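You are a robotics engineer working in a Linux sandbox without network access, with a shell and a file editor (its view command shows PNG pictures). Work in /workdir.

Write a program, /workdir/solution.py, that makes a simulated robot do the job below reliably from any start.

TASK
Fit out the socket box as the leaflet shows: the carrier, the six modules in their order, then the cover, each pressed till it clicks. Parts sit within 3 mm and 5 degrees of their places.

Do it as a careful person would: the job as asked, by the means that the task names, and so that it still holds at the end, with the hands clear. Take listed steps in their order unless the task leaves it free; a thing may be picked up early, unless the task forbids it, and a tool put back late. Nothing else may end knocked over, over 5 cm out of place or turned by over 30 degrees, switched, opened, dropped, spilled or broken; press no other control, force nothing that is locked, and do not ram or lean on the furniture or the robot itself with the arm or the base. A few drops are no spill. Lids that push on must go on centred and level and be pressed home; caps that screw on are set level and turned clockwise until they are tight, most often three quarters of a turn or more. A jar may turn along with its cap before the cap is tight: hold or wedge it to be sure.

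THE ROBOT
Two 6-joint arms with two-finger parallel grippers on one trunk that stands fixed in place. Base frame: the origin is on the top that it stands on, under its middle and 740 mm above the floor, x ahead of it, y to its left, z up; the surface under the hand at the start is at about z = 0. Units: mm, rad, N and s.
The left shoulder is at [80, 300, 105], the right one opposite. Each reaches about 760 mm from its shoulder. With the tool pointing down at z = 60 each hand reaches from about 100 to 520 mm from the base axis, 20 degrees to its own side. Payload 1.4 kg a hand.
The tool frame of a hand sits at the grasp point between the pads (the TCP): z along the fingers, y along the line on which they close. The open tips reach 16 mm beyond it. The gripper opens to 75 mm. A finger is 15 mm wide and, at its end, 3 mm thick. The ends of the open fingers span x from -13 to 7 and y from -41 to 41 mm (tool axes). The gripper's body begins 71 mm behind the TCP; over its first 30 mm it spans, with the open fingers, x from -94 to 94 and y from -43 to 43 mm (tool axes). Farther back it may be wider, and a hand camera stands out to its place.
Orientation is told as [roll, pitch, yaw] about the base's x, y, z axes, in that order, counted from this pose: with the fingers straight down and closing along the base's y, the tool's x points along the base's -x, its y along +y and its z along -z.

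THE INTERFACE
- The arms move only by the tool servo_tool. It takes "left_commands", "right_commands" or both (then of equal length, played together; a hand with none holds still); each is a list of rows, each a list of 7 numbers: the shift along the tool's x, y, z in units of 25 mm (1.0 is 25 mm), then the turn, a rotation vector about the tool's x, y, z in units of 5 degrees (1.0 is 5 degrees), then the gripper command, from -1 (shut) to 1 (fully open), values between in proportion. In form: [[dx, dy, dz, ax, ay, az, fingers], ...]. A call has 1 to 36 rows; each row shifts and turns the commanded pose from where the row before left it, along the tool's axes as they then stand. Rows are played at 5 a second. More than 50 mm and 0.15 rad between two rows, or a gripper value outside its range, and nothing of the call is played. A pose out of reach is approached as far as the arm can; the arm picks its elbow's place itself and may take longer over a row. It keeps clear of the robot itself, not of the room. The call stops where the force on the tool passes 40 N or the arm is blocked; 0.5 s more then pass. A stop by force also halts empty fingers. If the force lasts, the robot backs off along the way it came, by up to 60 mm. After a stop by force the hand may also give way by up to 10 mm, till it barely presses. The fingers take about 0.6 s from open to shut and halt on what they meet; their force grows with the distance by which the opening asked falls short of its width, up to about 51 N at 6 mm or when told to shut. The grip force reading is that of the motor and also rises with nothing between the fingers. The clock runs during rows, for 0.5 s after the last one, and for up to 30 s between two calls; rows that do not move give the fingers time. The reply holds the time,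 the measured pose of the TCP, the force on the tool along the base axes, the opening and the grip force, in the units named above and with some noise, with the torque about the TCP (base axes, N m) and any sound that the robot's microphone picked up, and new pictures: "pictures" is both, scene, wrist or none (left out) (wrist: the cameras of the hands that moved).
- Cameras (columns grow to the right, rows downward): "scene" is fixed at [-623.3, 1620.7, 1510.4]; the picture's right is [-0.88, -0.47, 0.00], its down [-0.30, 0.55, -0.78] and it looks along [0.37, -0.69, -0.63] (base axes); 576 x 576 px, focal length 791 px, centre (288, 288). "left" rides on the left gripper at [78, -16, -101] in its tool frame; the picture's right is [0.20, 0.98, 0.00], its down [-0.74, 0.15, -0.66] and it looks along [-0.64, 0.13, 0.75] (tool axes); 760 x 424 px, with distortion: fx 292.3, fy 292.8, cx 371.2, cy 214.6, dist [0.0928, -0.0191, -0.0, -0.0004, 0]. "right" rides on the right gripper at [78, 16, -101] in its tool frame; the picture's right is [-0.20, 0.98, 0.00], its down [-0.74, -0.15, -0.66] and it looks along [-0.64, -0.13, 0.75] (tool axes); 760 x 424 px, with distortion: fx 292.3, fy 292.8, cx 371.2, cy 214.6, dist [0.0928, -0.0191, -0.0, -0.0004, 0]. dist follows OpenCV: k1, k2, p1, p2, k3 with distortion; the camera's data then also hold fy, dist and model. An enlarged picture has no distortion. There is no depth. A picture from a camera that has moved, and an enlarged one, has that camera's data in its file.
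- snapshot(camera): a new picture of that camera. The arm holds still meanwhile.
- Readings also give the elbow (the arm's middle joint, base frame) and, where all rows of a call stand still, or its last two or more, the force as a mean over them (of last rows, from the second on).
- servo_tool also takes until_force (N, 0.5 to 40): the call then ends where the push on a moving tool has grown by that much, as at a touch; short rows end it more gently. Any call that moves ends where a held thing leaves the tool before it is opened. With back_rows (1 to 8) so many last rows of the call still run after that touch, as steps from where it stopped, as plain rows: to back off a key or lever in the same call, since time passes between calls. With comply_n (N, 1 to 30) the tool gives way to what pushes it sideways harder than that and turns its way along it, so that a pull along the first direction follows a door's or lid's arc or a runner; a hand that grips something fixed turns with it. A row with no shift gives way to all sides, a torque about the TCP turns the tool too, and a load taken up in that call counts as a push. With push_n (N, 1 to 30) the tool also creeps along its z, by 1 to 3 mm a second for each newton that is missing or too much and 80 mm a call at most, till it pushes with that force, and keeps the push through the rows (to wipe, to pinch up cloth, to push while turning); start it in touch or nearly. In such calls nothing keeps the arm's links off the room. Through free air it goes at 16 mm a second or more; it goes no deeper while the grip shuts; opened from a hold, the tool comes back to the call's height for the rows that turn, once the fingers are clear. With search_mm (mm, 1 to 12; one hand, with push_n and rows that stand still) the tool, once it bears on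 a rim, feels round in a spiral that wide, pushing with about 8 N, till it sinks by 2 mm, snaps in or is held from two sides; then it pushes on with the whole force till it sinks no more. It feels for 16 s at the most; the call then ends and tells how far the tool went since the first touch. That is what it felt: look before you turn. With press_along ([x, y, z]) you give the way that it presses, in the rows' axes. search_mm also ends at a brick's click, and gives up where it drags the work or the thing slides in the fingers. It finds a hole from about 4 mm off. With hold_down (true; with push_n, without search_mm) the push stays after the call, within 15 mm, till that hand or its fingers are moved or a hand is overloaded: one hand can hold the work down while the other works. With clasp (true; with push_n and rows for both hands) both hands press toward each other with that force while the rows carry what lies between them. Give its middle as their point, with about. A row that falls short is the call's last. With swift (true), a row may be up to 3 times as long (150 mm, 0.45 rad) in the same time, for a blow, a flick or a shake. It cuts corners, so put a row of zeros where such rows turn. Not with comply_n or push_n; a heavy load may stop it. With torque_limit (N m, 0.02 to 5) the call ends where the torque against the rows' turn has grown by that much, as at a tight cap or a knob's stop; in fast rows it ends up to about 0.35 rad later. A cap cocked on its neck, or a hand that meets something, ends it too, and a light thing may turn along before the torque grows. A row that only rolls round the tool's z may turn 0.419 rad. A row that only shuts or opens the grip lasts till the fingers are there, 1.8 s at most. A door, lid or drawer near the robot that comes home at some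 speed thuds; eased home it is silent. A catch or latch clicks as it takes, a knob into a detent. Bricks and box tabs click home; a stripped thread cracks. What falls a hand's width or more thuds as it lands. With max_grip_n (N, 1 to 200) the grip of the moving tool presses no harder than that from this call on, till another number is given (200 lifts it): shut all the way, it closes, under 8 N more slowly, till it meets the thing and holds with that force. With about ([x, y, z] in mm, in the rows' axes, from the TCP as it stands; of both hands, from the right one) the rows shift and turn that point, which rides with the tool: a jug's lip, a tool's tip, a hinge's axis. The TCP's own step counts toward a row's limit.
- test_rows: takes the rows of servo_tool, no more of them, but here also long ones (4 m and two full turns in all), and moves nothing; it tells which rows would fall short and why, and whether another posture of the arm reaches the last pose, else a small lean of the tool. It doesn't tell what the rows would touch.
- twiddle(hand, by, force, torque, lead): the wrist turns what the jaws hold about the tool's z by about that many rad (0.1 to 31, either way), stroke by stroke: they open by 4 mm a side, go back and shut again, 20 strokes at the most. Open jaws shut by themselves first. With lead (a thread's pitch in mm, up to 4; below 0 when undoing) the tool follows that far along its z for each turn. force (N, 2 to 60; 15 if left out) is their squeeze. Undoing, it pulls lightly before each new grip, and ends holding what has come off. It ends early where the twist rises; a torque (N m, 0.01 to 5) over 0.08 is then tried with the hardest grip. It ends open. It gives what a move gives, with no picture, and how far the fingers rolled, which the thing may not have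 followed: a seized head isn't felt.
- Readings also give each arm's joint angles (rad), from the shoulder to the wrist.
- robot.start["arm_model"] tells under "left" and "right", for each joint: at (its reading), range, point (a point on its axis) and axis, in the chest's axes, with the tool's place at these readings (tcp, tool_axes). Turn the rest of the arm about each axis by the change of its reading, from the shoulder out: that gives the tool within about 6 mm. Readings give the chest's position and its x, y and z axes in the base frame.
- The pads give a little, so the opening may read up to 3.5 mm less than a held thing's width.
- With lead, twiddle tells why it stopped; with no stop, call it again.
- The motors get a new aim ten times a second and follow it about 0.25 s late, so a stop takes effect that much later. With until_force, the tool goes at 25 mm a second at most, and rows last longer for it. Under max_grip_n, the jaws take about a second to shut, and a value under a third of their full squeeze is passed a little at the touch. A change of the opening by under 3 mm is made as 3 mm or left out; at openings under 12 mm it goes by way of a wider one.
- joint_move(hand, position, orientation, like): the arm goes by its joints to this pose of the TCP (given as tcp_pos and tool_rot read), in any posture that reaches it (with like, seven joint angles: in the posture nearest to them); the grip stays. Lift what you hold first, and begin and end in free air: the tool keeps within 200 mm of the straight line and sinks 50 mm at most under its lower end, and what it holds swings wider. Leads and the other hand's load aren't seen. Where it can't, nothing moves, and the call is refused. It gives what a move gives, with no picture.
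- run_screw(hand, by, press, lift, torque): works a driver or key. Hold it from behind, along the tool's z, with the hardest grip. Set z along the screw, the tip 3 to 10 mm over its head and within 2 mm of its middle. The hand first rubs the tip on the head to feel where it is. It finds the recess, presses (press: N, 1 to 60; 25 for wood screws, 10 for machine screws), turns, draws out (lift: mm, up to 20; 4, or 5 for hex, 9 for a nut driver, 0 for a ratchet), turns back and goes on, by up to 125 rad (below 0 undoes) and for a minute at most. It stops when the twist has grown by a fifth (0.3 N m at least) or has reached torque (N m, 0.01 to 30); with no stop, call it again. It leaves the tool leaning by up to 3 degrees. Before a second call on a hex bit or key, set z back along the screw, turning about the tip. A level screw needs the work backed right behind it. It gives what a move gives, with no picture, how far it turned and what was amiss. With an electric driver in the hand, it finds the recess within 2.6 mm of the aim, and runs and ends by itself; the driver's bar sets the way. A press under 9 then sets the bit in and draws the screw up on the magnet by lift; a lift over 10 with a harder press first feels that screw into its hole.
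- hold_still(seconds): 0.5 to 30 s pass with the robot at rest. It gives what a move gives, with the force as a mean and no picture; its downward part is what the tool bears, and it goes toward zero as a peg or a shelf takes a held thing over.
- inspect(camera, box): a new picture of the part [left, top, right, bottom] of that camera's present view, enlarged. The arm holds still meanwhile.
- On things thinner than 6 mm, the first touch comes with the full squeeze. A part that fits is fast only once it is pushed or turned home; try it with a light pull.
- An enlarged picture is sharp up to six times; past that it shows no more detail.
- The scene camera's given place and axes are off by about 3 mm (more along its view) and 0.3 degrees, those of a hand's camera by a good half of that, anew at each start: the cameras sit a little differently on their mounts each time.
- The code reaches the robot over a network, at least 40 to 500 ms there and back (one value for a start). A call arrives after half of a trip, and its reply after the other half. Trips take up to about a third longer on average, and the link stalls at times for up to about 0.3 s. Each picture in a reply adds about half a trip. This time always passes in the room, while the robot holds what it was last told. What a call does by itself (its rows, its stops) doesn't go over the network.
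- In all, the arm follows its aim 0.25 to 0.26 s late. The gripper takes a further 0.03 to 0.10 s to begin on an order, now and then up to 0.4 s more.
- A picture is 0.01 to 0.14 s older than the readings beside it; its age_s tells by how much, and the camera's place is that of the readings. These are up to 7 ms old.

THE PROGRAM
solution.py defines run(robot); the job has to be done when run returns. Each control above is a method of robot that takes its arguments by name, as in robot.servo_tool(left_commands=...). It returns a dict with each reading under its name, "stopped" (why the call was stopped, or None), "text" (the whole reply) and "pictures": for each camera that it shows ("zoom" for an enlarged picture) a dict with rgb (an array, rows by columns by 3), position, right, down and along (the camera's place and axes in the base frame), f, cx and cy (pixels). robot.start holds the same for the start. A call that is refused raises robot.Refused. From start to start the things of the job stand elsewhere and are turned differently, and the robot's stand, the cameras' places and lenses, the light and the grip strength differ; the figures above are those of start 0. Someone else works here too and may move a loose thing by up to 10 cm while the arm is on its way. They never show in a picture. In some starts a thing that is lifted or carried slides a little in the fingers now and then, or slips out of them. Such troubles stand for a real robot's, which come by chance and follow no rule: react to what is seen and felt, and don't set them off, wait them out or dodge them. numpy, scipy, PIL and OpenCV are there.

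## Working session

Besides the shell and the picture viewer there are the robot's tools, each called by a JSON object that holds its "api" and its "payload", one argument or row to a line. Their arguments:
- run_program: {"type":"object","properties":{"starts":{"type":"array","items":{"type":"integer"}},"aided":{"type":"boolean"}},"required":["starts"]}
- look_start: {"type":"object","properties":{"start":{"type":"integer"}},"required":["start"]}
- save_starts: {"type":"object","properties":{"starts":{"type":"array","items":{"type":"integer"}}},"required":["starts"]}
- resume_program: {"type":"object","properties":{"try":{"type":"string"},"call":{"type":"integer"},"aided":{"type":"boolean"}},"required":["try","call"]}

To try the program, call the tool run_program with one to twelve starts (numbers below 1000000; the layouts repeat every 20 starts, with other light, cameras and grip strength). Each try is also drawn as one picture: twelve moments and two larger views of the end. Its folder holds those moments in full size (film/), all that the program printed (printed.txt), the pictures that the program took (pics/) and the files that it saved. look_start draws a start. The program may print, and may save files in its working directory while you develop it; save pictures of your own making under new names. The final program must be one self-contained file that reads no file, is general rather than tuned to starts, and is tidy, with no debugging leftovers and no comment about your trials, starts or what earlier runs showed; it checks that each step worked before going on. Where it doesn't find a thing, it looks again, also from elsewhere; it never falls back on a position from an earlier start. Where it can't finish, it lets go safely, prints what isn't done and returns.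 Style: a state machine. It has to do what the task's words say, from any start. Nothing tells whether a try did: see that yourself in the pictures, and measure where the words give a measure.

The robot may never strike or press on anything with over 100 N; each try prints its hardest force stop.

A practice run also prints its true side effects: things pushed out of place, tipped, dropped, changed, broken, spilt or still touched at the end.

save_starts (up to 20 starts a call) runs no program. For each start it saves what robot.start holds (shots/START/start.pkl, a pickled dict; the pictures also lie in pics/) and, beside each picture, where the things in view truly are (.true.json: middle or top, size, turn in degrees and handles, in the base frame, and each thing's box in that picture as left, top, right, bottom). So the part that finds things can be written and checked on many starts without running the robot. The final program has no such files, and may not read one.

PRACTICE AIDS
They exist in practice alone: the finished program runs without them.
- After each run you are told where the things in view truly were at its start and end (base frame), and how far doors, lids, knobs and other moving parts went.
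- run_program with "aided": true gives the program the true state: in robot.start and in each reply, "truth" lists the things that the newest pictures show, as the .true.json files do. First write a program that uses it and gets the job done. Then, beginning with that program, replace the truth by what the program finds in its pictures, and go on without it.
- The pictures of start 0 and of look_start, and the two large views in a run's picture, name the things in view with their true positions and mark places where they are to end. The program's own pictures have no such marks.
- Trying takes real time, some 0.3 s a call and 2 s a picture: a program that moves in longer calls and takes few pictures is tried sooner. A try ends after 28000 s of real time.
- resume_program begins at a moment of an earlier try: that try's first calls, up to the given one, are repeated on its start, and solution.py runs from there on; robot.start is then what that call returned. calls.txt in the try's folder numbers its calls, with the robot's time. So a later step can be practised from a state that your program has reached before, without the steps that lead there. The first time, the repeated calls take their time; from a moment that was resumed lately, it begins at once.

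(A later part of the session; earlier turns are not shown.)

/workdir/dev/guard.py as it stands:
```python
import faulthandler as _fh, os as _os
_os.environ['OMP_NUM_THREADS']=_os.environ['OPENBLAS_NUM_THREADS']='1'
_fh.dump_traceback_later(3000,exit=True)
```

```bash
cd /workdir; ls; wc -l src/*.py; cat build.sh final.sh; cat dev/ed.py
```

```text
__pycache__
build.sh
dev
final.sh
mont.py
pics
runs
shots
solution.py
src
start0
tools_view.py
    98 src/p0_geom.py
   233 src/p1_shapes.py
   253 src/p2_vision.py
   209 src/p3_kin.py
   305 src/p4_find.py
   201 src/p5_arm.py
   114 src/p6_room.py
   160 src/p7_plan.py
   543 src/p8_job.py
    18 src/p9_run.py
  2134 total
#!/bin/bash
cd /workdir; (cat dev/guard.py src/p*.py; for f in "$@"; do cat dev/$f; done) > solution.py; python3 -m py_compile solution.py
#!/bin/bash
cd /workdir; cat src/p*.py | python3 -c "
import sys,re
s=sys.stdin.read()
s=s.replace('    def note(self, *what):\n        pass\n\n','')
sys.stdout.write(re.sub(r'(?m)^ *self\.note\(.*\n','',s))" > solution.py; python3 -m py_compile solution.py
def sub(f,a,b):
    import glob
    f=glob.glob(f'/workdir/src/{f}*')[0] if '/' not in f else f
    s=open(f).read();assert s.count(a)==1,(f,s.count(a),a);open(f,'w').write(s.replace(a,b))
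def span(f,a,z,b):
    import glob
    f=glob.glob(f'/workdir/src/{f}*')[0] if '/' not in f else f
    s=open(f).read();assert s.count(a)==1,(f,s.count(a),a);i=s.index(a);j=s.index(z,i+1) if z else len(s);open(f,'w').write(s[:i]+b+s[j:])
```

```bash
cd /workdir; cat src/p0*.py src/p3*.py src/p5*.py
```

```text
"""Fits out the socket box: the carrier, the six modules in the leaflet's order, the cover.

Things are found by fitting edge models to the pictures. The box serves as the target on
which both arms are calibrated. A planner picks grasps, and where needed stands a part up
or passes it to the other arm by way of the table. Each part is steered over its place by
the hand camera and pressed till it clicks. Units are mm and rad; poses are 4 x 4 matrices.
"""
from copy import copy
from itertools import islice, product

import cv2
import numpy as np
from scipy.spatial import ConvexHull
from scipy.spatial.transform import Rotation

# ---------------------------------------------------------------- geometry

EX, EY, EZ = np.eye(3)
DEG = np.pi / 180
DOWN = np.diag([-1.0, 1.0, -1.0])
CORNERS = np.array(list(product((-1.0, 1.0), repeat=3)))
QUARTER_TURN = np.array([[0.0, -1, 0, 0], [1, 0, 0, 0], [0, 0, 1, 0], [0, 0, 0, 1]])
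HALF_TURN = QUARTER_TURN @ QUARTER_TURN


def turn(vector):
    return cv2.Rodrigues(np.asarray(vector, float))[0]


def turn_of(matrix):
    return Rotation.from_matrix(matrix[..., :3, :3]).as_rotvec()


def turns(axis, angles):
    """A stack of rotation matrices about the axis with that index."""
    i, j = (axis + 1) % 3, (axis + 2) % 3
    out = np.zeros(np.shape(angles) + (3, 3))
    out[..., axis, axis] = 1
    out[..., i, i] = out[..., j, j] = np.cos(angles)
    out[..., j, i] = np.sin(angles)
    out[..., i, j] = -out[..., j, i]
    return out


def pose(rotation=np.eye(3), position=(0, 0, 0)):
    lead = np.broadcast_shapes(np.shape(rotation)[:-2], np.shape(position)[:-1])
    out = np.zeros(lead + (4, 4))
    out[..., :3, :3], out[..., :3, 3], out[..., 3, 3] = rotation, position, 1
    return out


def shift(x=0.0, y=0.0, z=0.0):
    return pose(position=(x, y, z))


def flat_pose(x, y, z, yaw):
    return pose(turns(2, yaw), (x, y, z))


def inverse(T):
    back = np.swapaxes(T[..., :3, :3], -1, -2)
    return pose(back, -(back @ T[..., :3, 3:])[..., 0])


def carry(T, points):
    """The points moved by a pose, or by each of a stack of poses."""
    offset = T[..., :3, 3] if np.ndim(points) == 1 else T[..., None, :3, 3]
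    return points @ np.swapaxes(T[..., :3, :3], -1, -2) + offset


def nudged(T, step, centre=np.zeros(3)):
    """T shifted and turned by a step in its own axes, about a point of its own."""
    rotation = turn(step[3:])
    return T @ pose(rotation, step[:3] + centre - rotation @ centre)


def step_between(A, B, centre=np.zeros(3)):
    """The step that nudges A to B."""
    D = inverse(A) @ B
    return np.concatenate([carry(D, centre) - centre, turn_of(D)], -1)


def length(vectors):
    return np.linalg.norm(vectors, axis=-1)


def unit(vectors):
    return vectors / np.maximum(length(vectors), 1e-9)[..., None]


def yaw_of(T):
    return np.arctan2(T[1, 0], T[0, 0])


def tilt_of(T):
    return np.arccos(np.clip(T[2, 2], -1, 1))


# ---------------------------------------------------------------- the arms' geometry

# Joint angles here count from the pose with the upper arm upright and the rest pointing
# ahead, about z, y, y, y, z and x, and are alike for both arms.
SHOULDER, UPPER_ARM = np.array([20.0, 0, 105]), np.array([0, 0, 264.0])
FOREARM, WRIST = np.array([245.0, 0, 60]), np.array([74.0, 0, 0])
FLANGE = pose([[0, 0, 1], [0, 1, 0], [-1, 0, 0]], (166.3, 0, -44))
JOINT_LOW = np.array([-2.58, -1.536, -1.25, -1.536, -1.4, -2.059])
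JOINT_HIGH = np.array([2.58, 2.059, 1.484, 1.536, 1.4, 2.059])
FULL_OPEN, TIP, PAD = 75.0, 16.0, np.array([1.0, 0, 11])

# How far off an arm may be: its joints' zeros, their sag, the camera's mount, the arm's foot.
ARM_SPREADS = np.r_[0.015, 0.015, 0.015, 0.05, 0.05, 0.05, [0.005] * 3, [1.5] * 3, [0.003] * 3, [20] * 3, 0.01, 0.01, 0.001]

# Balls (x, z, radius) that fill a finger, and balls (x, y, z, radius) round the rest of the hand.
FINGER_BALLS = np.array([(5.5, 14.5, 1.5), (-3.5, 14.5, 1.5), (4, 4, 3), (-6, 4, 3), (-14, 4, 3),
                         (3, -8, 5), (-12, -8, 5), (-25, -8, 5), (0, -24, 10), (-18, -24, 10),
                         (-35, -24, 10), (-2, -45, 14), (-28, -45, 14), (-54, -45, 14), (-84, -60, 13)])
HAND_BALLS = np.array([(-82, 30, -74, 17), (-82, -30, -74, 17), (0, 30, -72, 17), (0, -30, -72, 17),
                       (-80, 0, -92, 21), (-44, 0, -95, 36), (-44, 0, -130, 36), (-44, 0, -166, 48),
                       (20, 10, -115, 14), (50, 13, -115, 14), (84, 17, -108, 21)], float)


def finger_hulls(width):
    """The corners of the two fingers, in tool axes."""
    outline = [(7, 16, 3), (-5, 16, 3), (8, -12, 8), (-34, -12, 8), (9, -45, 21), (9, -76, 21), (-94, -58, 21)]
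    return [np.array([(x, side * (width / 2 + depth), z) for x, z, thick in outline for depth in (0, thick)])
            for side in (1, -1)]


def body_hull():
    return (-42, 0, -86) + CORNERS * (52, 44, 15)


def to_segment(points, a, b):
    """Distances of points (n, k, 3) from the segments a to b (n, 3)."""
    way, offsets = (b - a)[:, None], points - a[:, None]
    share = np.clip((offsets * way).sum(-1) / (way * way).sum(-1), 0, 1)
    return length(offsets - share[..., None] * way)


class Obstacles:
    """Blocks, each a pose and its half sizes, and a floor below which all is solid."""

    def __init__(self, blocks, floor):
        self.blocks, self.floor = blocks, floor

    def gaps(self, points):
        """How far each point of each set lies from the floor or a block near it."""
        points = points.astype(np.float32)
        gaps, low, high = points[..., 2] - self.floor, points.min(1) - 90, points.max(1) + 90
        for placed, half in self.blocks:
            reach = np.abs(placed[:3, :3]) @ half
            near = ((placed[:3, 3] + reach > low) & (placed[:3, 3] - reach < high)).all(1)
            out = np.abs(carry(inverse(placed).astype(np.float32), points[near])) - np.float32(half)
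            x, y, z = out[..., 0], out[..., 1], out[..., 2]
            outside = np.sqrt(np.maximum(x, 0) ** 2 + np.maximum(y, 0) ** 2 + np.maximum(z, 0) ** 2)
            gaps[near] = np.minimum(gaps[near], outside + np.minimum(np.maximum(np.maximum(x, y), z), 0))
        return gaps


class Chain:
    """One arm's kinematics. The joints as read differ from the true ones by the calibration."""

    def __init__(self, side):
        self.side = side
        self.sign = 1 if side == 'left' else -1
        self.base = np.array([60.0, 300.0 * self.sign, 0.0])
        self.calibration = np.zeros(len(ARM_SPREADS))

    def frames(self, q):
        """The shoulder, elbow, wrist pitch and wrist points, the last link's axes and the tool."""
        heading = turns(2, q[..., 0])
        upper, fore, last = (heading @ turns(1, q[..., 1:k].sum(-1)) for k in (2, 3, 4))
        shoulder = self.base + heading @ SHOULDER
        elbow = shoulder + upper @ UPPER_ARM
        pitch = elbow + fore @ FOREARM
        wrist = pitch + last @ WRIST
        tool = pose(last @ turns(2, q[..., 4]) @ turns(0, q[..., 5]), wrist) @ FLANGE
        return shoulder, elbow, pitch, wrist, last, tool

    def forward(self, q):
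        return self.frames(q)[-1]

    def backward(self, tool):
        """The joints for a tool pose; not a number where it is out of reach."""
        flange = tool @ inverse(FLANGE)
        wrist = flange[..., :3, 3] - self.base
        heading = np.arctan2(wrist[..., 1], wrist[..., 0])
        M = turns(2, -heading) @ flange[..., :3, :3]
        pitch = np.arctan2(-M[..., 2, 0], M[..., 0, 0])
        pitch = np.where(pitch < -np.pi / 2, pitch + 2 * np.pi, pitch)
        out = length(wrist[..., :2]) - SHOULDER[0] - WRIST[0] * np.cos(pitch)
        up = wrist[..., 2] - SHOULDER[2] + WRIST[0] * np.sin(pitch)
        a, b, c = UPPER_ARM[2], length(FOREARM), np.hypot(out, up)
        cosine = (a * a + c * c - b * b) / (2 * a * c)
        upper = np.arctan2(out, up) - np.arccos(np.where(np.abs(cosine) < 1, cosine, np.nan))
        fore = np.arctan2(out - a * np.sin(upper), up - a * np.cos(upper)) - np.arctan2(FOREARM[0], FOREARM[2])
        fore = np.where(fore < -np.pi, fore + 2 * np.pi, fore)
        return np.stack([heading, upper, fore - upper, pitch - fore, np.arcsin(np.clip(M[..., 1, 0], -1, 1)),
                         np.arctan2(-M[..., 1, 2], M[..., 1, 1])], -1)

    def offsets(self, q, calibration):
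        """True less read joint angles: a fixed part, and a sag that grows with the overhang."""
        shoulder, elbow, pitch, _, _, tool = self.frames(q)
        ahead = turns(2, q[..., 0])[..., 0]
        hand = carry(tool, np.array([-40.0, 0, -110]))
        levers = [((mass - joint) * ahead).sum(-1) / 250
                  for mass, joint in (((hand + pitch + elbow) / 3, shoulder), ((hand + pitch) / 2, elbow), (hand, pitch))]
        zero = np.zeros(q.shape[:-1])
        return calibration[:6] + np.stack([zero, *(c * v for c, v in zip(calibration[6:9], levers)), zero, zero], -1)

    def tool_at(self, q, calibration=None):
        """Where the tool truly is when the joints read q."""
        calibration = self.calibration if calibration is None else calibration
        footing = nudged(np.eye(4), calibration[15:], self.base)
        return footing @ self.forward(q + self.offsets(q, calibration))

    def joints_for(self, tool):
        """What the joints read when the tool truly is at that pose."""
        footing = nudged(np.eye(4), self.calibration[15:], self.base)
        q = self.backward(inverse(footing) @ tool)
        return q - self.offsets(q - self.offsets(q, self.calibration), self.calibration)

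    @staticmethod
    def slack(q):
        """The least angle left to a joint's limit."""
        return np.nan_to_num(np.minimum(q - JOINT_LOW, JOINT_HIGH - q).min(-1), nan=-1)

    def hand_balls(self, width, load=None):
        x, z, radius = FINGER_BALLS.T
        balls = [np.c_[x, side * (width / 2 + np.minimum(radius, 12)), z, radius] for side in (1, -1)]
        balls.append(HAND_BALLS * (1, -self.sign, 1, 1))
        return np.vstack(balls if load is None else balls + [load])

    def clearance(self, q, obstacles, width, load=None, wary=0.0):
        """The least gap of the arm, the hand and its load to the room and the arm itself.

        The warier, the less a gap counts that lies far from the fingertips.
        """
        shoulder, elbow, pitch, wrist, last, _ = self.frames(q + self.offsets(q, self.calibration))
        hand = self.hand_balls(width, load)
        points = carry(self.tool_at(q), hand[:, :3])
        links = np.stack([wrist + 40 * last[..., 2], pitch, 0.67 * pitch + 0.33 * elbow,
                          0.33 * pitch + 0.67 * elbow, elbow, (elbow + shoulder) / 2], 1)
        gaps = obstacles.gaps(np.concatenate([points, links], 1)) - np.r_[hand[:, 3], 48, 48, 40, 40, 55, 50]
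        bulky = np.nonzero((hand[:, 3] > 12) | (np.arange(len(hand)) >= 2 * len(FINGER_BALLS)))[0]
        for a, b, radius in ((shoulder, elbow, 36), (self.base + 0 * shoulder, shoulder, 50)):
            gaps[:, bulky] = np.minimum(gaps[:, bulky], to_segment(points[:, bulky], a, b) - hand[bulky, 3] - radius)
        camera = 2 * len(FINGER_BALLS) + len(HAND_BALLS) - 1
        gaps[:, camera] = np.minimum(gaps[:, camera], to_segment(points[:, None, camera], elbow, pitch)[:, 0] - 45)
        remote = np.r_[np.minimum(np.hypot(hand[:, 0], hand[:, 2] - TIP) / 150, 1), np.ones(6)]
        return (gaps / (1 + wary * remote)).min(1)

    def jacobian(self, q, point):
        """How a point of the tool shifts, and how the tool turns, with each joint (base axes)."""
        tools = self.tool_at(np.vstack([q, q + 1e-4 * np.eye(6)]))
        spins = turn_of(tools[1:, :3, :3] @ tools[0, :3, :3].T)
        return np.c_[carry(tools[1:], point) - carry(tools[0], point), spins].T / 1e-4

    def between(self, a, b, stride):
        """Joint angles from a to b, so spaced that no part of the hand moves farther than the stride."""
        sweep = carry(self.forward(np.linspace(a, b, 5)), np.array([(0, 0, 30), (100, 0, -100), (-100, 0, -70)]))
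        steps = length(np.diff(sweep, axis=0)).max() * 4 / stride
        return np.linspace(a, b, int(steps) + 2)

    def route(self, start, goal, obstacles, width, load, rng):
        """Joint angles to pass on a clear way from start to goal, or None."""
        ends = self.clearance(np.array([start, goal]), obstacles, width, load)
        tips = self.forward(np.array([start, goal]))[:, :3, 3]

        def shortfall(a, b, wanted):
            path = self.between(a, b, 14)
            away = length(self.forward(path)[:, None, :3, 3] - tips)
            needed = np.minimum(wanted, (ends - 2 + 0.12 * away).min(1))
            return (needed - self.clearance(path, obstacles, width, load)).max()

        def raised(q, amount):
            lift = rng.uniform(0, 1, 3) * amount
            via = q + (0, -lift[0], lift[0] * rng.uniform(-0.5, 1.2) - 0.6 * lift[1], 0.6 * lift[1], 0, 0)
            return np.clip(via + rng.normal(size=6) * 0.25 * lift[2], JOINT_LOW + 0.08, JOINT_HIGH - 0.08)

        def withdrawn(q):
            """Joint angles with the hand raised and drawn toward the arm's foot."""
            tool = self.forward(q)
            way = rng.uniform(20, 120) * EZ + rng.uniform(0, 90) * unit((self.base - tool[:3, 3]) * (1, 1, 0))
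            return np.clip(np.nan_to_num(self.backward(pose(position=way) @ tool) - q) + q, JOINT_LOW + 0.08, JOINT_HIGH - 0.08)

        for wanted, tries in ((25, 40), (15, 60), (7, 150), (4, 300)):
            if shortfall(start, goal, wanted) <= 0:
                return [goal]
            heads, tails = [start], [goal]
            for k in range(tries):
                amount, share = 0.25 + 1.0 * k / tries, rng.uniform(0, 0.6)
                head, tail = ((withdrawn(start), withdrawn(goal)) if k % 2 else
                              (raised(start + share * (goal - start), amount), raised(goal + share * (start - goal), amount)))
                if shortfall(start, head, wanted) <= 0:
                    heads.append(head)
                    for via in tails[:1] + tails[:0:-1][:4]:
                        if shortfall(head, via, wanted) <= 0:
                            return [head, via, goal]
                if shortfall(tail, goal, wanted) <= 0:
                    tails.append(tail)
                    for via in heads[:1] + heads[:0:-1][:4]:
                        if shortfall(via, tail, wanted) <= 0:
                            return [via, tail, goal]
        return None


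# ---------------------------------------------------------------- driving an arm

class Interrupted(Exception):
    """A step did not go as planned; the message says how."""


class Arm(Chain):
    """Moves one arm by its joints, making up for their friction, and takes its pictures."""

    FRICTION = np.array([0.006, 0.014, 0.016, 0.013, 0.012, 0.010])
    STIFFNESS = np.array([80.0, 80, 80, 40, 10, 10])

    def __init__(self, robot, side):
        super().__init__(side)
        self.robot = robot
        self.read(robot.start)
        self.home = self.aim = self.q
        self.in_step = False
        self.lens = View.of(robot.start['pictures'][side])
        self.given_mount = inverse(self.forward(self.q)) @ self.lens.camera
        self.lens.block([carry(self.forward(self.q), hull) for hull in (*finger_hulls(0), body_hull())], 3)
        self.tint = self.lens.wood
        self.opening = FULL_OPEN
        self.lag = np.array([self.FRICTION, -self.FRICTION]) + (0, 0, -0.003, 0, 0, 0)
        self.held = self.held_width = self.grasp = None
        self.clicked = False

    def call(self, control, **arguments):
        """Calls a control of the robot, and listens for the click of a part."""
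        reply = getattr(self.robot, control)(**arguments)
        self.clicked = self.clicked or any(sound in reply['text'] for sound in ('snap', 'click'))
        return reply

    def read(self, reply):
        rotation = Rotation.from_euler('xyz', reply[self.side + '_tool_rot']).as_matrix() @ DOWN
        self.q = self.backward(pose(rotation, reply[self.side + '_tcp_pos']))
        self.width = reply[self.side + '_gripper_width']
        self.reply = reply

    @property
    def tool(self):
        return self.tool_at(self.q)

    @property
    def mount(self):
        return nudged(np.eye(4), self.calibration[9:15]) @ self.given_mount

    @property
    def load(self):
        """Balls round what the hand holds, in tool axes."""
        if self.held is None:
            return None
        balls = self.held.balls()
        return np.c_[carry(inverse(self.grasp), balls[:, :3]), balls[:, 3]]

    def outlook(self, heading, reach, height, lean):
        """Joint angles for a hand that leans outward; the heading counts toward the other arm."""
        return self.joints_for(flat_pose(*self.base, -self.sign * heading) @ pose(turns(1, -lean) @ DOWN, (reach, 0, height)))

    @property
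    def parked(self):
        return self.outlook(-65 * DEG, 190, 190, 14 * DEG)

    # ------------------------------------------------------------ motion

    def get_in_step(self):
        """Tells the arm afresh where to be, so that the commanded pose is known. Needs free air."""
        aim = np.clip(self.q + self.lag.mean(0), JOINT_LOW + 0.02, JOINT_HIGH - 0.02)
        goal = self.forward(aim)
        try:
            self.read(self.call('joint_move', hand=self.side, position=goal[:3, 3].tolist(),
                                orientation=Rotation.from_matrix(goal[:3, :3] @ DOWN).as_euler('xyz').tolist()))
        except self.robot.Refused:
            return
        self.aim, self.in_step = aim, not self.reply['stopped']

    def strides(self, path):
        """How long the steps of a path are, with turns counted like the shifts that a row allows."""
        steps = step_between(self.forward(path[:-1]), self.forward(path[1:]))
        return np.maximum.reduce([length(steps[:, :3]), length(steps[:, 3:]) * 330, np.abs(np.diff(path, axis=0)).max(1) * 250])

    def play(self, aims, **options):
        """Commands these joint angles, one a row."""
        aims = np.vstack([self.aim, np.clip(aims, JOINT_LOW - 0.02, JOINT_HIGH + 0.02)])
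        pieces = [1 if stride < 48 else int(stride / 25) + 1 for stride in self.strides(aims)]
        aims = np.vstack([np.linspace(a, b, n + 1)[1:] for a, b, n in zip(aims, aims[1:], pieces)])
        for first in range(0, len(aims), 36):
            poses = self.forward(np.vstack([self.aim, aims[first:first + 36]]))
            rows = step_between(poses[:-1], poses[1:]) / np.repeat([25, 5 * DEG], 3)
            rows = np.c_[rows, np.full(len(rows), 2 * self.opening / FULL_OPEN - 1)]
            try:
                self.read(self.call('servo_tool', **{self.side + '_commands': rows.tolist()}, **options))
            except self.robot.Refused as refusal:
                self.aim, self.in_step = self.q, False
                raise Interrupted(str(refusal))
            self.aim = aims[first:first + 36][-1]
            if self.reply['stopped']:
                self.aim, self.in_step = self.q, False
                raise Interrupted(self.reply['stopped'])

    def lead(self, way):
        """How far the command must lie ahead of the joints to move them that way."""
        return self.lag.mean(0) + np.clip(way / (0.6 * self.FRICTION), -1, 1) * (self.lag[0] - self.lag[1]) / 2

    def follow(self, corners, stride):
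        """Goes through these joint angles, easing in and out."""
        corners = [self.q, *corners]
        path = np.vstack([self.q] + [self.between(a, b, 6)[1:] for a, b in zip(corners, corners[1:])])
        run = np.r_[0, np.cumsum(self.strides(path) + 1e-9)]
        count = int(run[-1] / stride) + 4
        speeds = np.minimum(np.minimum(np.arange(1, count + 1), np.arange(count, 0, -1)) / 3, 1)
        path = np.array([np.interp(np.cumsum(speeds) / speeds.sum() * run[-1], run, joint) for joint in path.T]).T
        aims = path + self.lead(np.diff(np.vstack([self.q, path]), axis=0) / speeds[:, None] * min(speeds.sum(), 6))
        self.play(np.vstack([aims, aims[-1]]))

    def go(self, corners):
        """Goes through these joint angles in free air, and learns from where the joints come to rest."""
        way = corners[-1] - [self.q, *corners][-2]
        self.follow(corners, 34)
        if np.abs(self.q - corners[-1]).max() > 0.04:
            self.play([self.aim] * 2)
        if np.abs(self.q - corners[-1]).max() > 0.08:
            self.aim, self.in_step = self.q, False
            raise Interrupted('the arm fell short')
        for joint in np.nonzero(np.abs(way) > 3 * self.FRICTION)[0]:
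            side = int(way[joint] < 0)
            self.lag[side, joint] += 0.25 * (self.aim[joint] - self.q[joint] - self.lag[side, joint])

    def line(self, goal, stride=10.0):
        """Moves the tool straight to a pose, or as far toward it as it reaches."""
        start = self.tool
        way = step_between(start, goal)
        count = int(length(way[:3]) / 8 + length(way[3:]) / 0.1) + 1
        corners = self.joints_for(np.array([nudged(start, way * k / count) for k in range(1, count + 1)]))
        corners = corners[np.cumprod(self.slack(corners) > min(self.slack(self.q), 0) - 0.015) > 0]
        if len(corners):
            self.follow(corners, stride)

    def settle(self, goal, point, reach, tolerance):
        """Edges the joints on till a point of the tool, and what lies within reach of it, is where it should be."""
        weights = np.array([1, 1, 0.5, 0.5 * reach, 0.5 * reach, reach])
        for _ in range(12):
            tool = self.tool
            miss = weights * np.r_[carry(goal, point) - carry(tool, point), turn_of(goal[:3, :3] @ tool[:3, :3].T)]
            if length(miss) < tolerance:
                return True
            jacobian = weights[:, None] * self.jacobian(self.q, point)
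            way = np.linalg.solve(jacobian.T @ jacobian + 15 ** 2 * np.eye(6), jacobian.T @ miss)
            way[np.abs(way) * length(jacobian.T) < 0.3 * tolerance] = 0
            taut = self.q + self.lag.mean(0) + 0.55 * np.sign(way) * self.FRICTION
            start = np.where(way > 0, np.maximum(self.aim, taut), np.where(way < 0, np.minimum(self.aim, taut), self.aim))
            aim = start + np.sign(way) * np.clip(0.8 * np.abs(way), 0.0015, 0.02)
            aim = np.clip(aim, self.q + self.lag[1] - 0.025, self.q + self.lag[0] + 0.025)
            self.play([start, aim])
        return False

    def push(self, force, point, rest):
        """Bears down with about that force at a point of the tool, from these joint angles."""
        torques = self.jacobian(rest, point)[2] * -force / 1000
        aim = rest + self.lead(torques / self.STIFFNESS / 3) + torques / self.STIFFNESS
        self.play(np.linspace(self.aim, aim, 4)[1:])

    def relax(self):
        """Takes the strain off the joints."""
        self.play(np.linspace(self.aim, self.q + self.lag.mean(0), 4)[1:])

    def set_fingers(self, opening):
        if opening != self.opening:
            self.opening = float(np.clip(opening, 0, FULL_OPEN))
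            self.play([self.aim] * 2)

    # ------------------------------------------------------------ pictures

    def view_of(self, picture):
        view = View.of(picture)
        self.q = self.backward(view.camera @ inverse(self.given_mount))
        view.arm, view.joints, view.camera = self, self.q, self.tool @ self.mount
        view.block([carry(self.tool, body_hull())], 2)
        view.behind_fingers = view.blocked.copy()
        view.block([carry(self.tool, hull) for hull in finger_hulls(self.width)], 2.5)
        view.balance(self.tint)
        return view

    def look(self):
        """A picture of all that the hand's camera sees."""
        return self.view_of(self.call('snapshot', camera=self.side)['pictures'][self.side])

    def look_at(self, points):
        """An enlarged picture that takes in these points as far as it can."""
        box = frame_round(self.lens.project(carry(inverse(self.tool @ self.mount), points)), self.lens.size)
        return self.view_of(self.call('inspect', camera=self.side, box=box)['pictures']['zoom'])


def frame_round(pixels, size):
    """A box of the picture's own proportions, inside it, round the pixels that it shows."""
    low, high = np.clip(pixels.min(0), 0, size), np.clip(pixels.max(0), 0, size)
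    half = size / 2 * np.clip(((high - low) / size).max(), 1 / 6, 1)
    middle = np.clip((low + high) / 2, half, size - half)
    return [int(v) for v in np.r_[middle - half, middle + half].round()]
```

```bash
cd /workdir; cat src/p6*.py src/p7*.py
```

```text
# ---------------------------------------------------------------- what stands on the table

class Room:
    """Where the things are, as far as seen."""

    STANDS = [(shift(z=55), np.array([50.0, 36, 55])), (shift(z=23), np.array([36.0, 50, 23])),
              (pose(turns(1, -17 * DEG), (-90, 0, 370)), np.array([30.0, 30, 300])),
              *((shift(60, side * 300, 5), np.array([40.0, 104, 10])) for side in (1, -1))]

    def __init__(self, arms):
        self.arms, self.parts = arms, parts_in_order()
        self.box_shape, self.leaflet_shape = box_shape(), leaflet_shape()
        self.box, self.box_height, self.box_lost = None, 0, False
        self.leaflet, self.boards = None, []

    @property
    def loose(self):
        """The parts that are known to lie about."""
        held = [arm.held for arm in self.arms]
        return [part for part in self.parts if part.pose is not None and not part.fitted and part not in held]

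    @property
    def next_part(self):
        return next((part for part in self.parts if not part.fitted), None)

    def assembly(self):
        """The shape of the box with what has been fitted to it."""
        shape = Shape()
        shape.add(self.box_shape, np.zeros(3))
        shape.spots = self.box_shape.spots
        for part in self.parts:
            if part.fitted:
                shape.add(part.shape, part.seat[:3, 3])
        return shape.finish(3)

    def box_blocks(self):
        blocks = [(shift(z=PLATE_TOP / 2), (140, 60, PLATE_TOP / 2)), (shift(z=RIM / 2), (105, 30, RIM / 2)),
                  (shift(-117, 0, 38), (13, 12, 12))]
        blocks += [part.block(part.seat) for part in self.parts if part.fitted]
        return [(self.box @ placed, np.array(half, float)) for placed, half in blocks]

    def standing_blocks(self, without=()):
        """All that rises above the table and the boards."""
        if self.leaflet is None:
            return self.STANDS + [(shift(300, 0, 0), np.array([400.0, 900, 85])), (shift(630, 0, 150), np.array([130.0, 500, 150]))]
        leaflet = [(self.leaflet @ SHEET @ shift(0, 150, -20), np.array([220.0, 163, 27])),
                   (self.leaflet @ shift(0, 40, 80), np.array([212.0, 65, 80]))]
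        return self.STANDS + self.box_blocks() + leaflet + [part.block(part.pose) for part in self.loose if part not in without]

    def obstacles(self, arm, without=(), floor=0, planning=False):
        """What that arm can run into, leaving out the parts named."""
        blocks = self.standing_blocks(without) + [(placed @ shift(*shape.centre), shape.half) for placed, shape in self.boards]
        other = self.arms[arm is self.arms[0]]
        shoulder, elbow, pitch, wrist, _, tool = other.frames(other.parked if planning else other.q)
        hand = carry(tool, other.hand_balls(FULL_OPEN)[:, :3])
        for points in (np.array([other.base, shoulder, elbow]), np.array([elbow, pitch, wrist]), hand):
            low, high = points.min(0) - 55, points.max(0) + 55
            blocks.append((shift(*(low + high) / 2), (high - low) / 2))
        return Obstacles(blocks, floor)

    def level(self, points):
        """The height of the flat top under each point; not a number near an edge or off the known table."""
        flats = [(placed, shape.half[:2], BOARD_TOP) for placed, shape in self.boards] + [(self.leaflet, (210, 96), np.nan)]
        known = [carry(placed, CORNERS * (*half, 0)) for placed, half, _ in flats]
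        known += [carry(placed, CORNERS * half) for placed, half in self.STANDS + self.box_blocks()]
        sides = ConvexHull(np.vstack(known)[:, :2]).equations
        height = np.where((points[..., :2] @ sides[:, :2].T + sides[:, 2]).max(-1) < -10, 0.0, np.nan)
        for placed, half, top in flats:
            beyond = (np.abs(carry(inverse(placed), points)[..., :2]) - half).max(-1)
            height = np.where(beyond < -12, top, np.where(beyond < 12, np.nan, height))
        return height

    def update_views(self, views):
        """Gives the hand cameras' views their poses by the newest calibration."""
        for view in views:
            if view.arm:
                view.camera = view.arm.tool_at(view.joints) @ view.arm.mount

    def masked(self, views, box):
        """The views with the stands, the leaflet and the known loose parts blocked, and the box if so told."""
        hulls = [carry(placed, CORNERS * half) for placed, half in self.STANDS + (self.box_blocks() if box else [])]
        hulls.append(carry(self.leaflet @ SHEET, (0, 152.5, 0) + CORNERS * (210, 152.5, 1)))
        out = [copy(view) for view in views]
        for view in out:
            view.blocked = view.blocked.copy()
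            view.block(hulls, 3)
            view.block([hull for part in self.loose for hull in part.shape.hulls(part.pose)], 1)
        return out

    def block_nearer(self, view, part):
        """Blocks what stands between the camera and a part."""
        eye, hulls = view.camera[:3, 3], []
        for other in self.loose:
            if other is not part and length(other.middle - eye) < length(part.middle - eye):
                hulls += other.shape.hulls(other.pose)
        view.block(hulls, 0.5)

    def find_boards(self, views):
        """Finds the boards on which the frames and the modules were laid out."""
        top_map, self.boards = TopMap(views, BOARD_TOP), []
        for shape, frames in ((board_shape(125, 110), True), (board_shape(110, 100), False)):
            middles = [part.middle for part in self.loose if part.frame == frames]
            zone, found = top_map.within(np.mean(middles or [self.box[:3, 3]], axis=0), 110), []
            for placed in top_map.places(shape, BOARD_TOP, np.arange(0, 180, 2) * DEG, 8, zone):
                fits = [seek_near(view, shape, placed, 10, 0, (10, 10, 2, 0.01, 0.01, 0.04))
                        for view in best_views(views, shape, placed, 4)]
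                if fits:
                    placed = fused(fits)
                    merits = [Fit(fit.view, shape, placed, (2, 2, 1, 0.005, 0.005, 0.005), (2, 1)).edges for fit in fits]
                    found.append((np.mean(merits), flat_pose(*placed[:2, 3], 0, yaw_of(placed))))
            if found:
                self.boards.append((max(found, key=lambda entry: entry[0])[1], shape))


# ---------------------------------------------------------------- choosing grasps and places

HOVER, FINGER_ROOM = 45.0, 11.0


def hover_over(tools, height=HOVER):
    """The tool poses raised, in the plane between the fingers."""
    closing = tools[..., :3, 1]
    return pose(position=height * unit(EZ - closing * closing[..., 2:])) @ tools


class Grasps:
    """The ways to hold a part: tool poses in its axes, widths, drawbacks, and which can seat it."""

    LEANS = range(-170, 181, 10)

    def __init__(self, part):
        rows, half = [], part.shape.half
        if part.frame:
            tips = 8.5 if part.paint == 'dark' else 7
            for yaw, lean, along in product((0, 180), range(-30, 31, 10), (0, -25, 25, -50, 50)):
                rows.append((yaw, 0, lean, along, tips + self.overhang(lean), 2 * half[1], (along / 25) ** 2 + (lean / 20) ** 2, 1))
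        else:
            for yaw, lean in product((0, 180, 90, 270), self.LEANS):
                width = 2 * half[1 if yaw % 180 == 0 else 0]
                if abs(lean) <= 30:
                    rows.append((yaw, 0, lean, 0, CAP_FOOT + 3 + self.overhang(lean), width, (lean / 25) ** 2, yaw % 180 == 0))
                elif abs(lean) <= 120:
                    rows.append((yaw, 0, lean, 2.5 * np.sign(lean), 32, width, 0.5, 0))
                else:
                    rows.append((yaw, 0, lean, 0, 10, width - 3, 1, 0))
            out = 8 if part.socket else 2.5
            for roll, lean in product((90, -90), self.LEANS):
                rows.append((0, roll, lean, out * np.sin(lean * DEG), half[2] + out * np.cos(lean * DEG), 2 * half[2], 2.5, 0))
        yaw, roll, lean, aside, height, self.widths, self.drawbacks, seats = np.array(rows, float).T
        sides = shift(z=half[2]) @ pose(turns(2, yaw * DEG) @ turns(0, roll * DEG)) @ shift(z=-half[2])
        self.poses = sides @ pose(turns(1, lean * DEG) @ DOWN, np.c_[aside, 0 * aside, height]) @ shift(*-PAD)
        self.seats = seats > 0

    @staticmethod
    def overhang(lean):
        """How far a fingertip reaches below the middle of its pad."""
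        return 5 * np.cos(lean * DEG) + 6 * abs(np.sin(lean * DEG))


class Plan:
    """What it costs to get a part to its seat, from each grasp and from each free place on the table."""

    ASKEW = 2.0

    def __init__(self, room, part):
        self.room, self.part, self.grasps = room, part, Grasps(part)
        self.setting_down = 5.0 + 3 * max(part.moves - 2, 0)
        self.failed = np.reshape(part.failed_grasps, (-1, 4, 4))
        self.seating = np.min([[self.seat_costs(arm, twin @ self.grasps.poses, self.grasps.widths) for arm in room.arms]
                               for twin in (np.eye(4), HALF_TURN)], axis=0)
        self.seating[:, ~self.grasps.seats] = np.inf
        self.onward, self.places, self.from_place = self.seating, None, None
        if part in room.loose and self.choices().min() > self.setting_down:
            self.add_places()

    def strain(self, arm, tools, widths, hover=HOVER, without=()):
        """How risky it is to come down to each of these tool poses; infinite where it can't be done."""
        costs = np.full(len(tools), np.inf)
        index = np.nonzero((tools[:, 2, 2] < -0.45) & (length(tools[:, :3, 3] - arm.base) < 700))[0]
        index = index[arm.slack(arm.backward(tools[index])) > -0.1]
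        low, high = arm.joints_for(tools[index]), arm.joints_for(hover_over(tools[index], hover))
        slack = np.minimum(arm.slack(low), arm.slack(high))
        obstacles = self.room.obstacles(arm, (self.part, *without), planning=True)
        for width in np.unique(widths[index]):
            own = (slack > 0.03) & (widths[index] == width)
            if own.any():
                gap = np.min([arm.clearance(q[own], obstacles, min(width + FINGER_ROOM, FULL_OPEN), wary=2.5)
                              for q in (low, (low + high) / 2, high)], axis=0)
                costs[index[own]] = np.where(gap > 0.7, (0.1 / slack[own]) ** 2 + (3 / np.maximum(gap, 0.7)) ** 2, np.inf)
        return costs + 1 + tools[:, 2, 2]

    def seat_costs(self, arm, grasps, widths):
        """The cost of seating the part with each grasp; one that hides a module's foot from the camera is dear."""
        hidden = np.maximum(grasps[:, 2, 0] - 0.09, 0) * (not self.part.frame)
        tools = shift(z=5) @ self.room.box @ self.part.seat @ grasps
        return self.strain(arm, tools, widths, self.part.entry - 5) + (hidden / 0.12) ** 2

    def hold_costs(self, places, without=()):
        """The cost of each grasp by each arm at each of these poses of the part."""
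        tools, widths = (places[:, None] @ self.grasps.poses).reshape(-1, 4, 4), np.tile(self.grasps.widths, len(places))
        return np.array([self.strain(arm, tools, widths, without=without).reshape(len(places), -1) for arm in self.room.arms])

    def picks(self, without=()):
        """The cost of taking the part from where it lies, by arm and grasp; one like those that failed is dear."""
        tools = self.part.pose @ self.grasps.poses
        likeness = np.exp(15 * (np.einsum('nij,kij->nk', tools[:, :3, :3], self.failed[:, :3, :3]) - 3)).sum(1)
        hidden = np.array([self.share_hidden(hover_over(tools, 18) @ arm.mount, without) for arm in self.room.arms])
        return self.hold_costs(self.part.pose[None], without)[:, 0] + self.grasps.drawbacks + 1.5 * likeness ** 2 + 12 * hidden ** 2

    def share_hidden(self, cameras, without):
        """How much of a module other things hide from each of these cameras."""
        if self.part.frame:
            return np.zeros(len(cameras))
        shape = self.part.shape
        corners = carry(self.part.pose, shape.centre + 0.7 * CORNERS * shape.half)
        sights = corners[:, None] + unit(cameras[:, None, :3, 3] - corners)[:, :, None] * np.arange(8, 90, 8)[:, None]
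        gaps = Obstacles(self.room.standing_blocks((self.part, *without)), -1000).gaps(sights.reshape(len(cameras), -1, 3))
        return (gaps.reshape(sights.shape[:3]) < 0).any(2).mean(1)

    def choices(self, without=()):
        return self.picks(without) + self.onward

    def free_places(self):
        """Poses in which the part could rest on a flat top, clear of other things."""
        part, shape, places = self.part, self.part.shape, []
        standing = Obstacles(self.room.standing_blocks((part,)), -1000)
        spots, chosen = np.array(list(product(range(140, 520, 10), range(-560, 680, 10), [20.0]))), []
        spots = spots[np.ptp(self.room.level(spots[:, None] + CORNERS * 18), axis=1) == 0]
        room = np.minimum(standing.gaps(spots[:, None])[:, 0], 80)
        while room.max() > 40:
            chosen.append(spots[room.argmax()] * (1, 1, 0))
            room[length(spots[:, :2] - chosen[-1][:2]) < 48] = 0
        spots = np.reshape(chosen, (-1, 3))
        lying = (abs(part.pose[2, 1]) > 0.6, abs(part.pose[2, 0]) > 0.6 or not part.socket)
        rests = [(np.eye(3), np.pi)] + [(turns(axis, 85 * DEG), 2 * np.pi) for axis in (0, 1) if lying[axis] and not part.frame]
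        for rotation in np.vstack([turns(2, np.arange(12) * span / 12) @ rest for rest, span in rests]):
            corners = (shape.corners - shape.centre) @ rotation.T
            levels = self.room.level(spots[:, None] + corners * (1 if part.frame else 0.7))
            flat = np.ptp(levels, axis=1) == 0
            placed = pose(rotation, spots[flat] + (levels[flat, :1] - corners[:, 2].min()) * EZ - rotation @ shape.centre)
            places.append(placed[standing.gaps(carry(placed, part.balls()[:, :3])).min(1) > 28])
        return np.vstack(places)

    def add_places(self):
        """Also weighs the ways that set the part down once or twice."""
        self.places = self.free_places()
        if not len(self.places):
            return
        holds = self.hold_costs(self.places)
        puts = holds
        if not self.part.frame:
            by_lean = holds.reshape(*holds.shape[:2], -1, len(Grasps.LEANS))
            askew = np.minimum(np.roll(by_lean, 1, -1), np.roll(by_lean, -1, -1)).reshape(holds.shape)
            puts = np.minimum(holds, askew + self.ASKEW)
        for _ in range(2):
            self.from_place = (holds + self.grasps.drawbacks + self.onward[:, None]).min((0, 2))
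            self.onward = np.minimum(self.seating, (puts + self.from_place[:, None]).min(1) + self.setting_down)

    def best_place(self, arm):
        """Where to set down what that arm holds: the cost, and the part's pose when it is let go."""
        if self.places is None:
            self.add_places()
        tilts = (0,) if self.part.frame else (0, 5, -5, 10, -10)
        options = []
        for tilt, twin in product(tilts if len(self.places) else (), (np.eye(4), HALF_TURN)):
            turned = self.places @ twin
            axis = arm.grasp[:3, 1]
            poses = shift(z=abs(tilt) * 0.15) @ turned @ nudged(np.eye(4), np.r_[0, 0, 0, axis * tilt * DEG], self.part.shape.centre)
            costs = self.strain(arm, poses @ arm.grasp, np.full(len(poses), arm.width)) + self.ASKEW * (tilt / 10) ** 2
            costs += np.minimum(self.from_place, 1000)
            options.append((costs.min() + self.setting_down, poses[costs.argmin()]))
        return min(options, key=lambda option: option[0], default=(np.inf, None))
```

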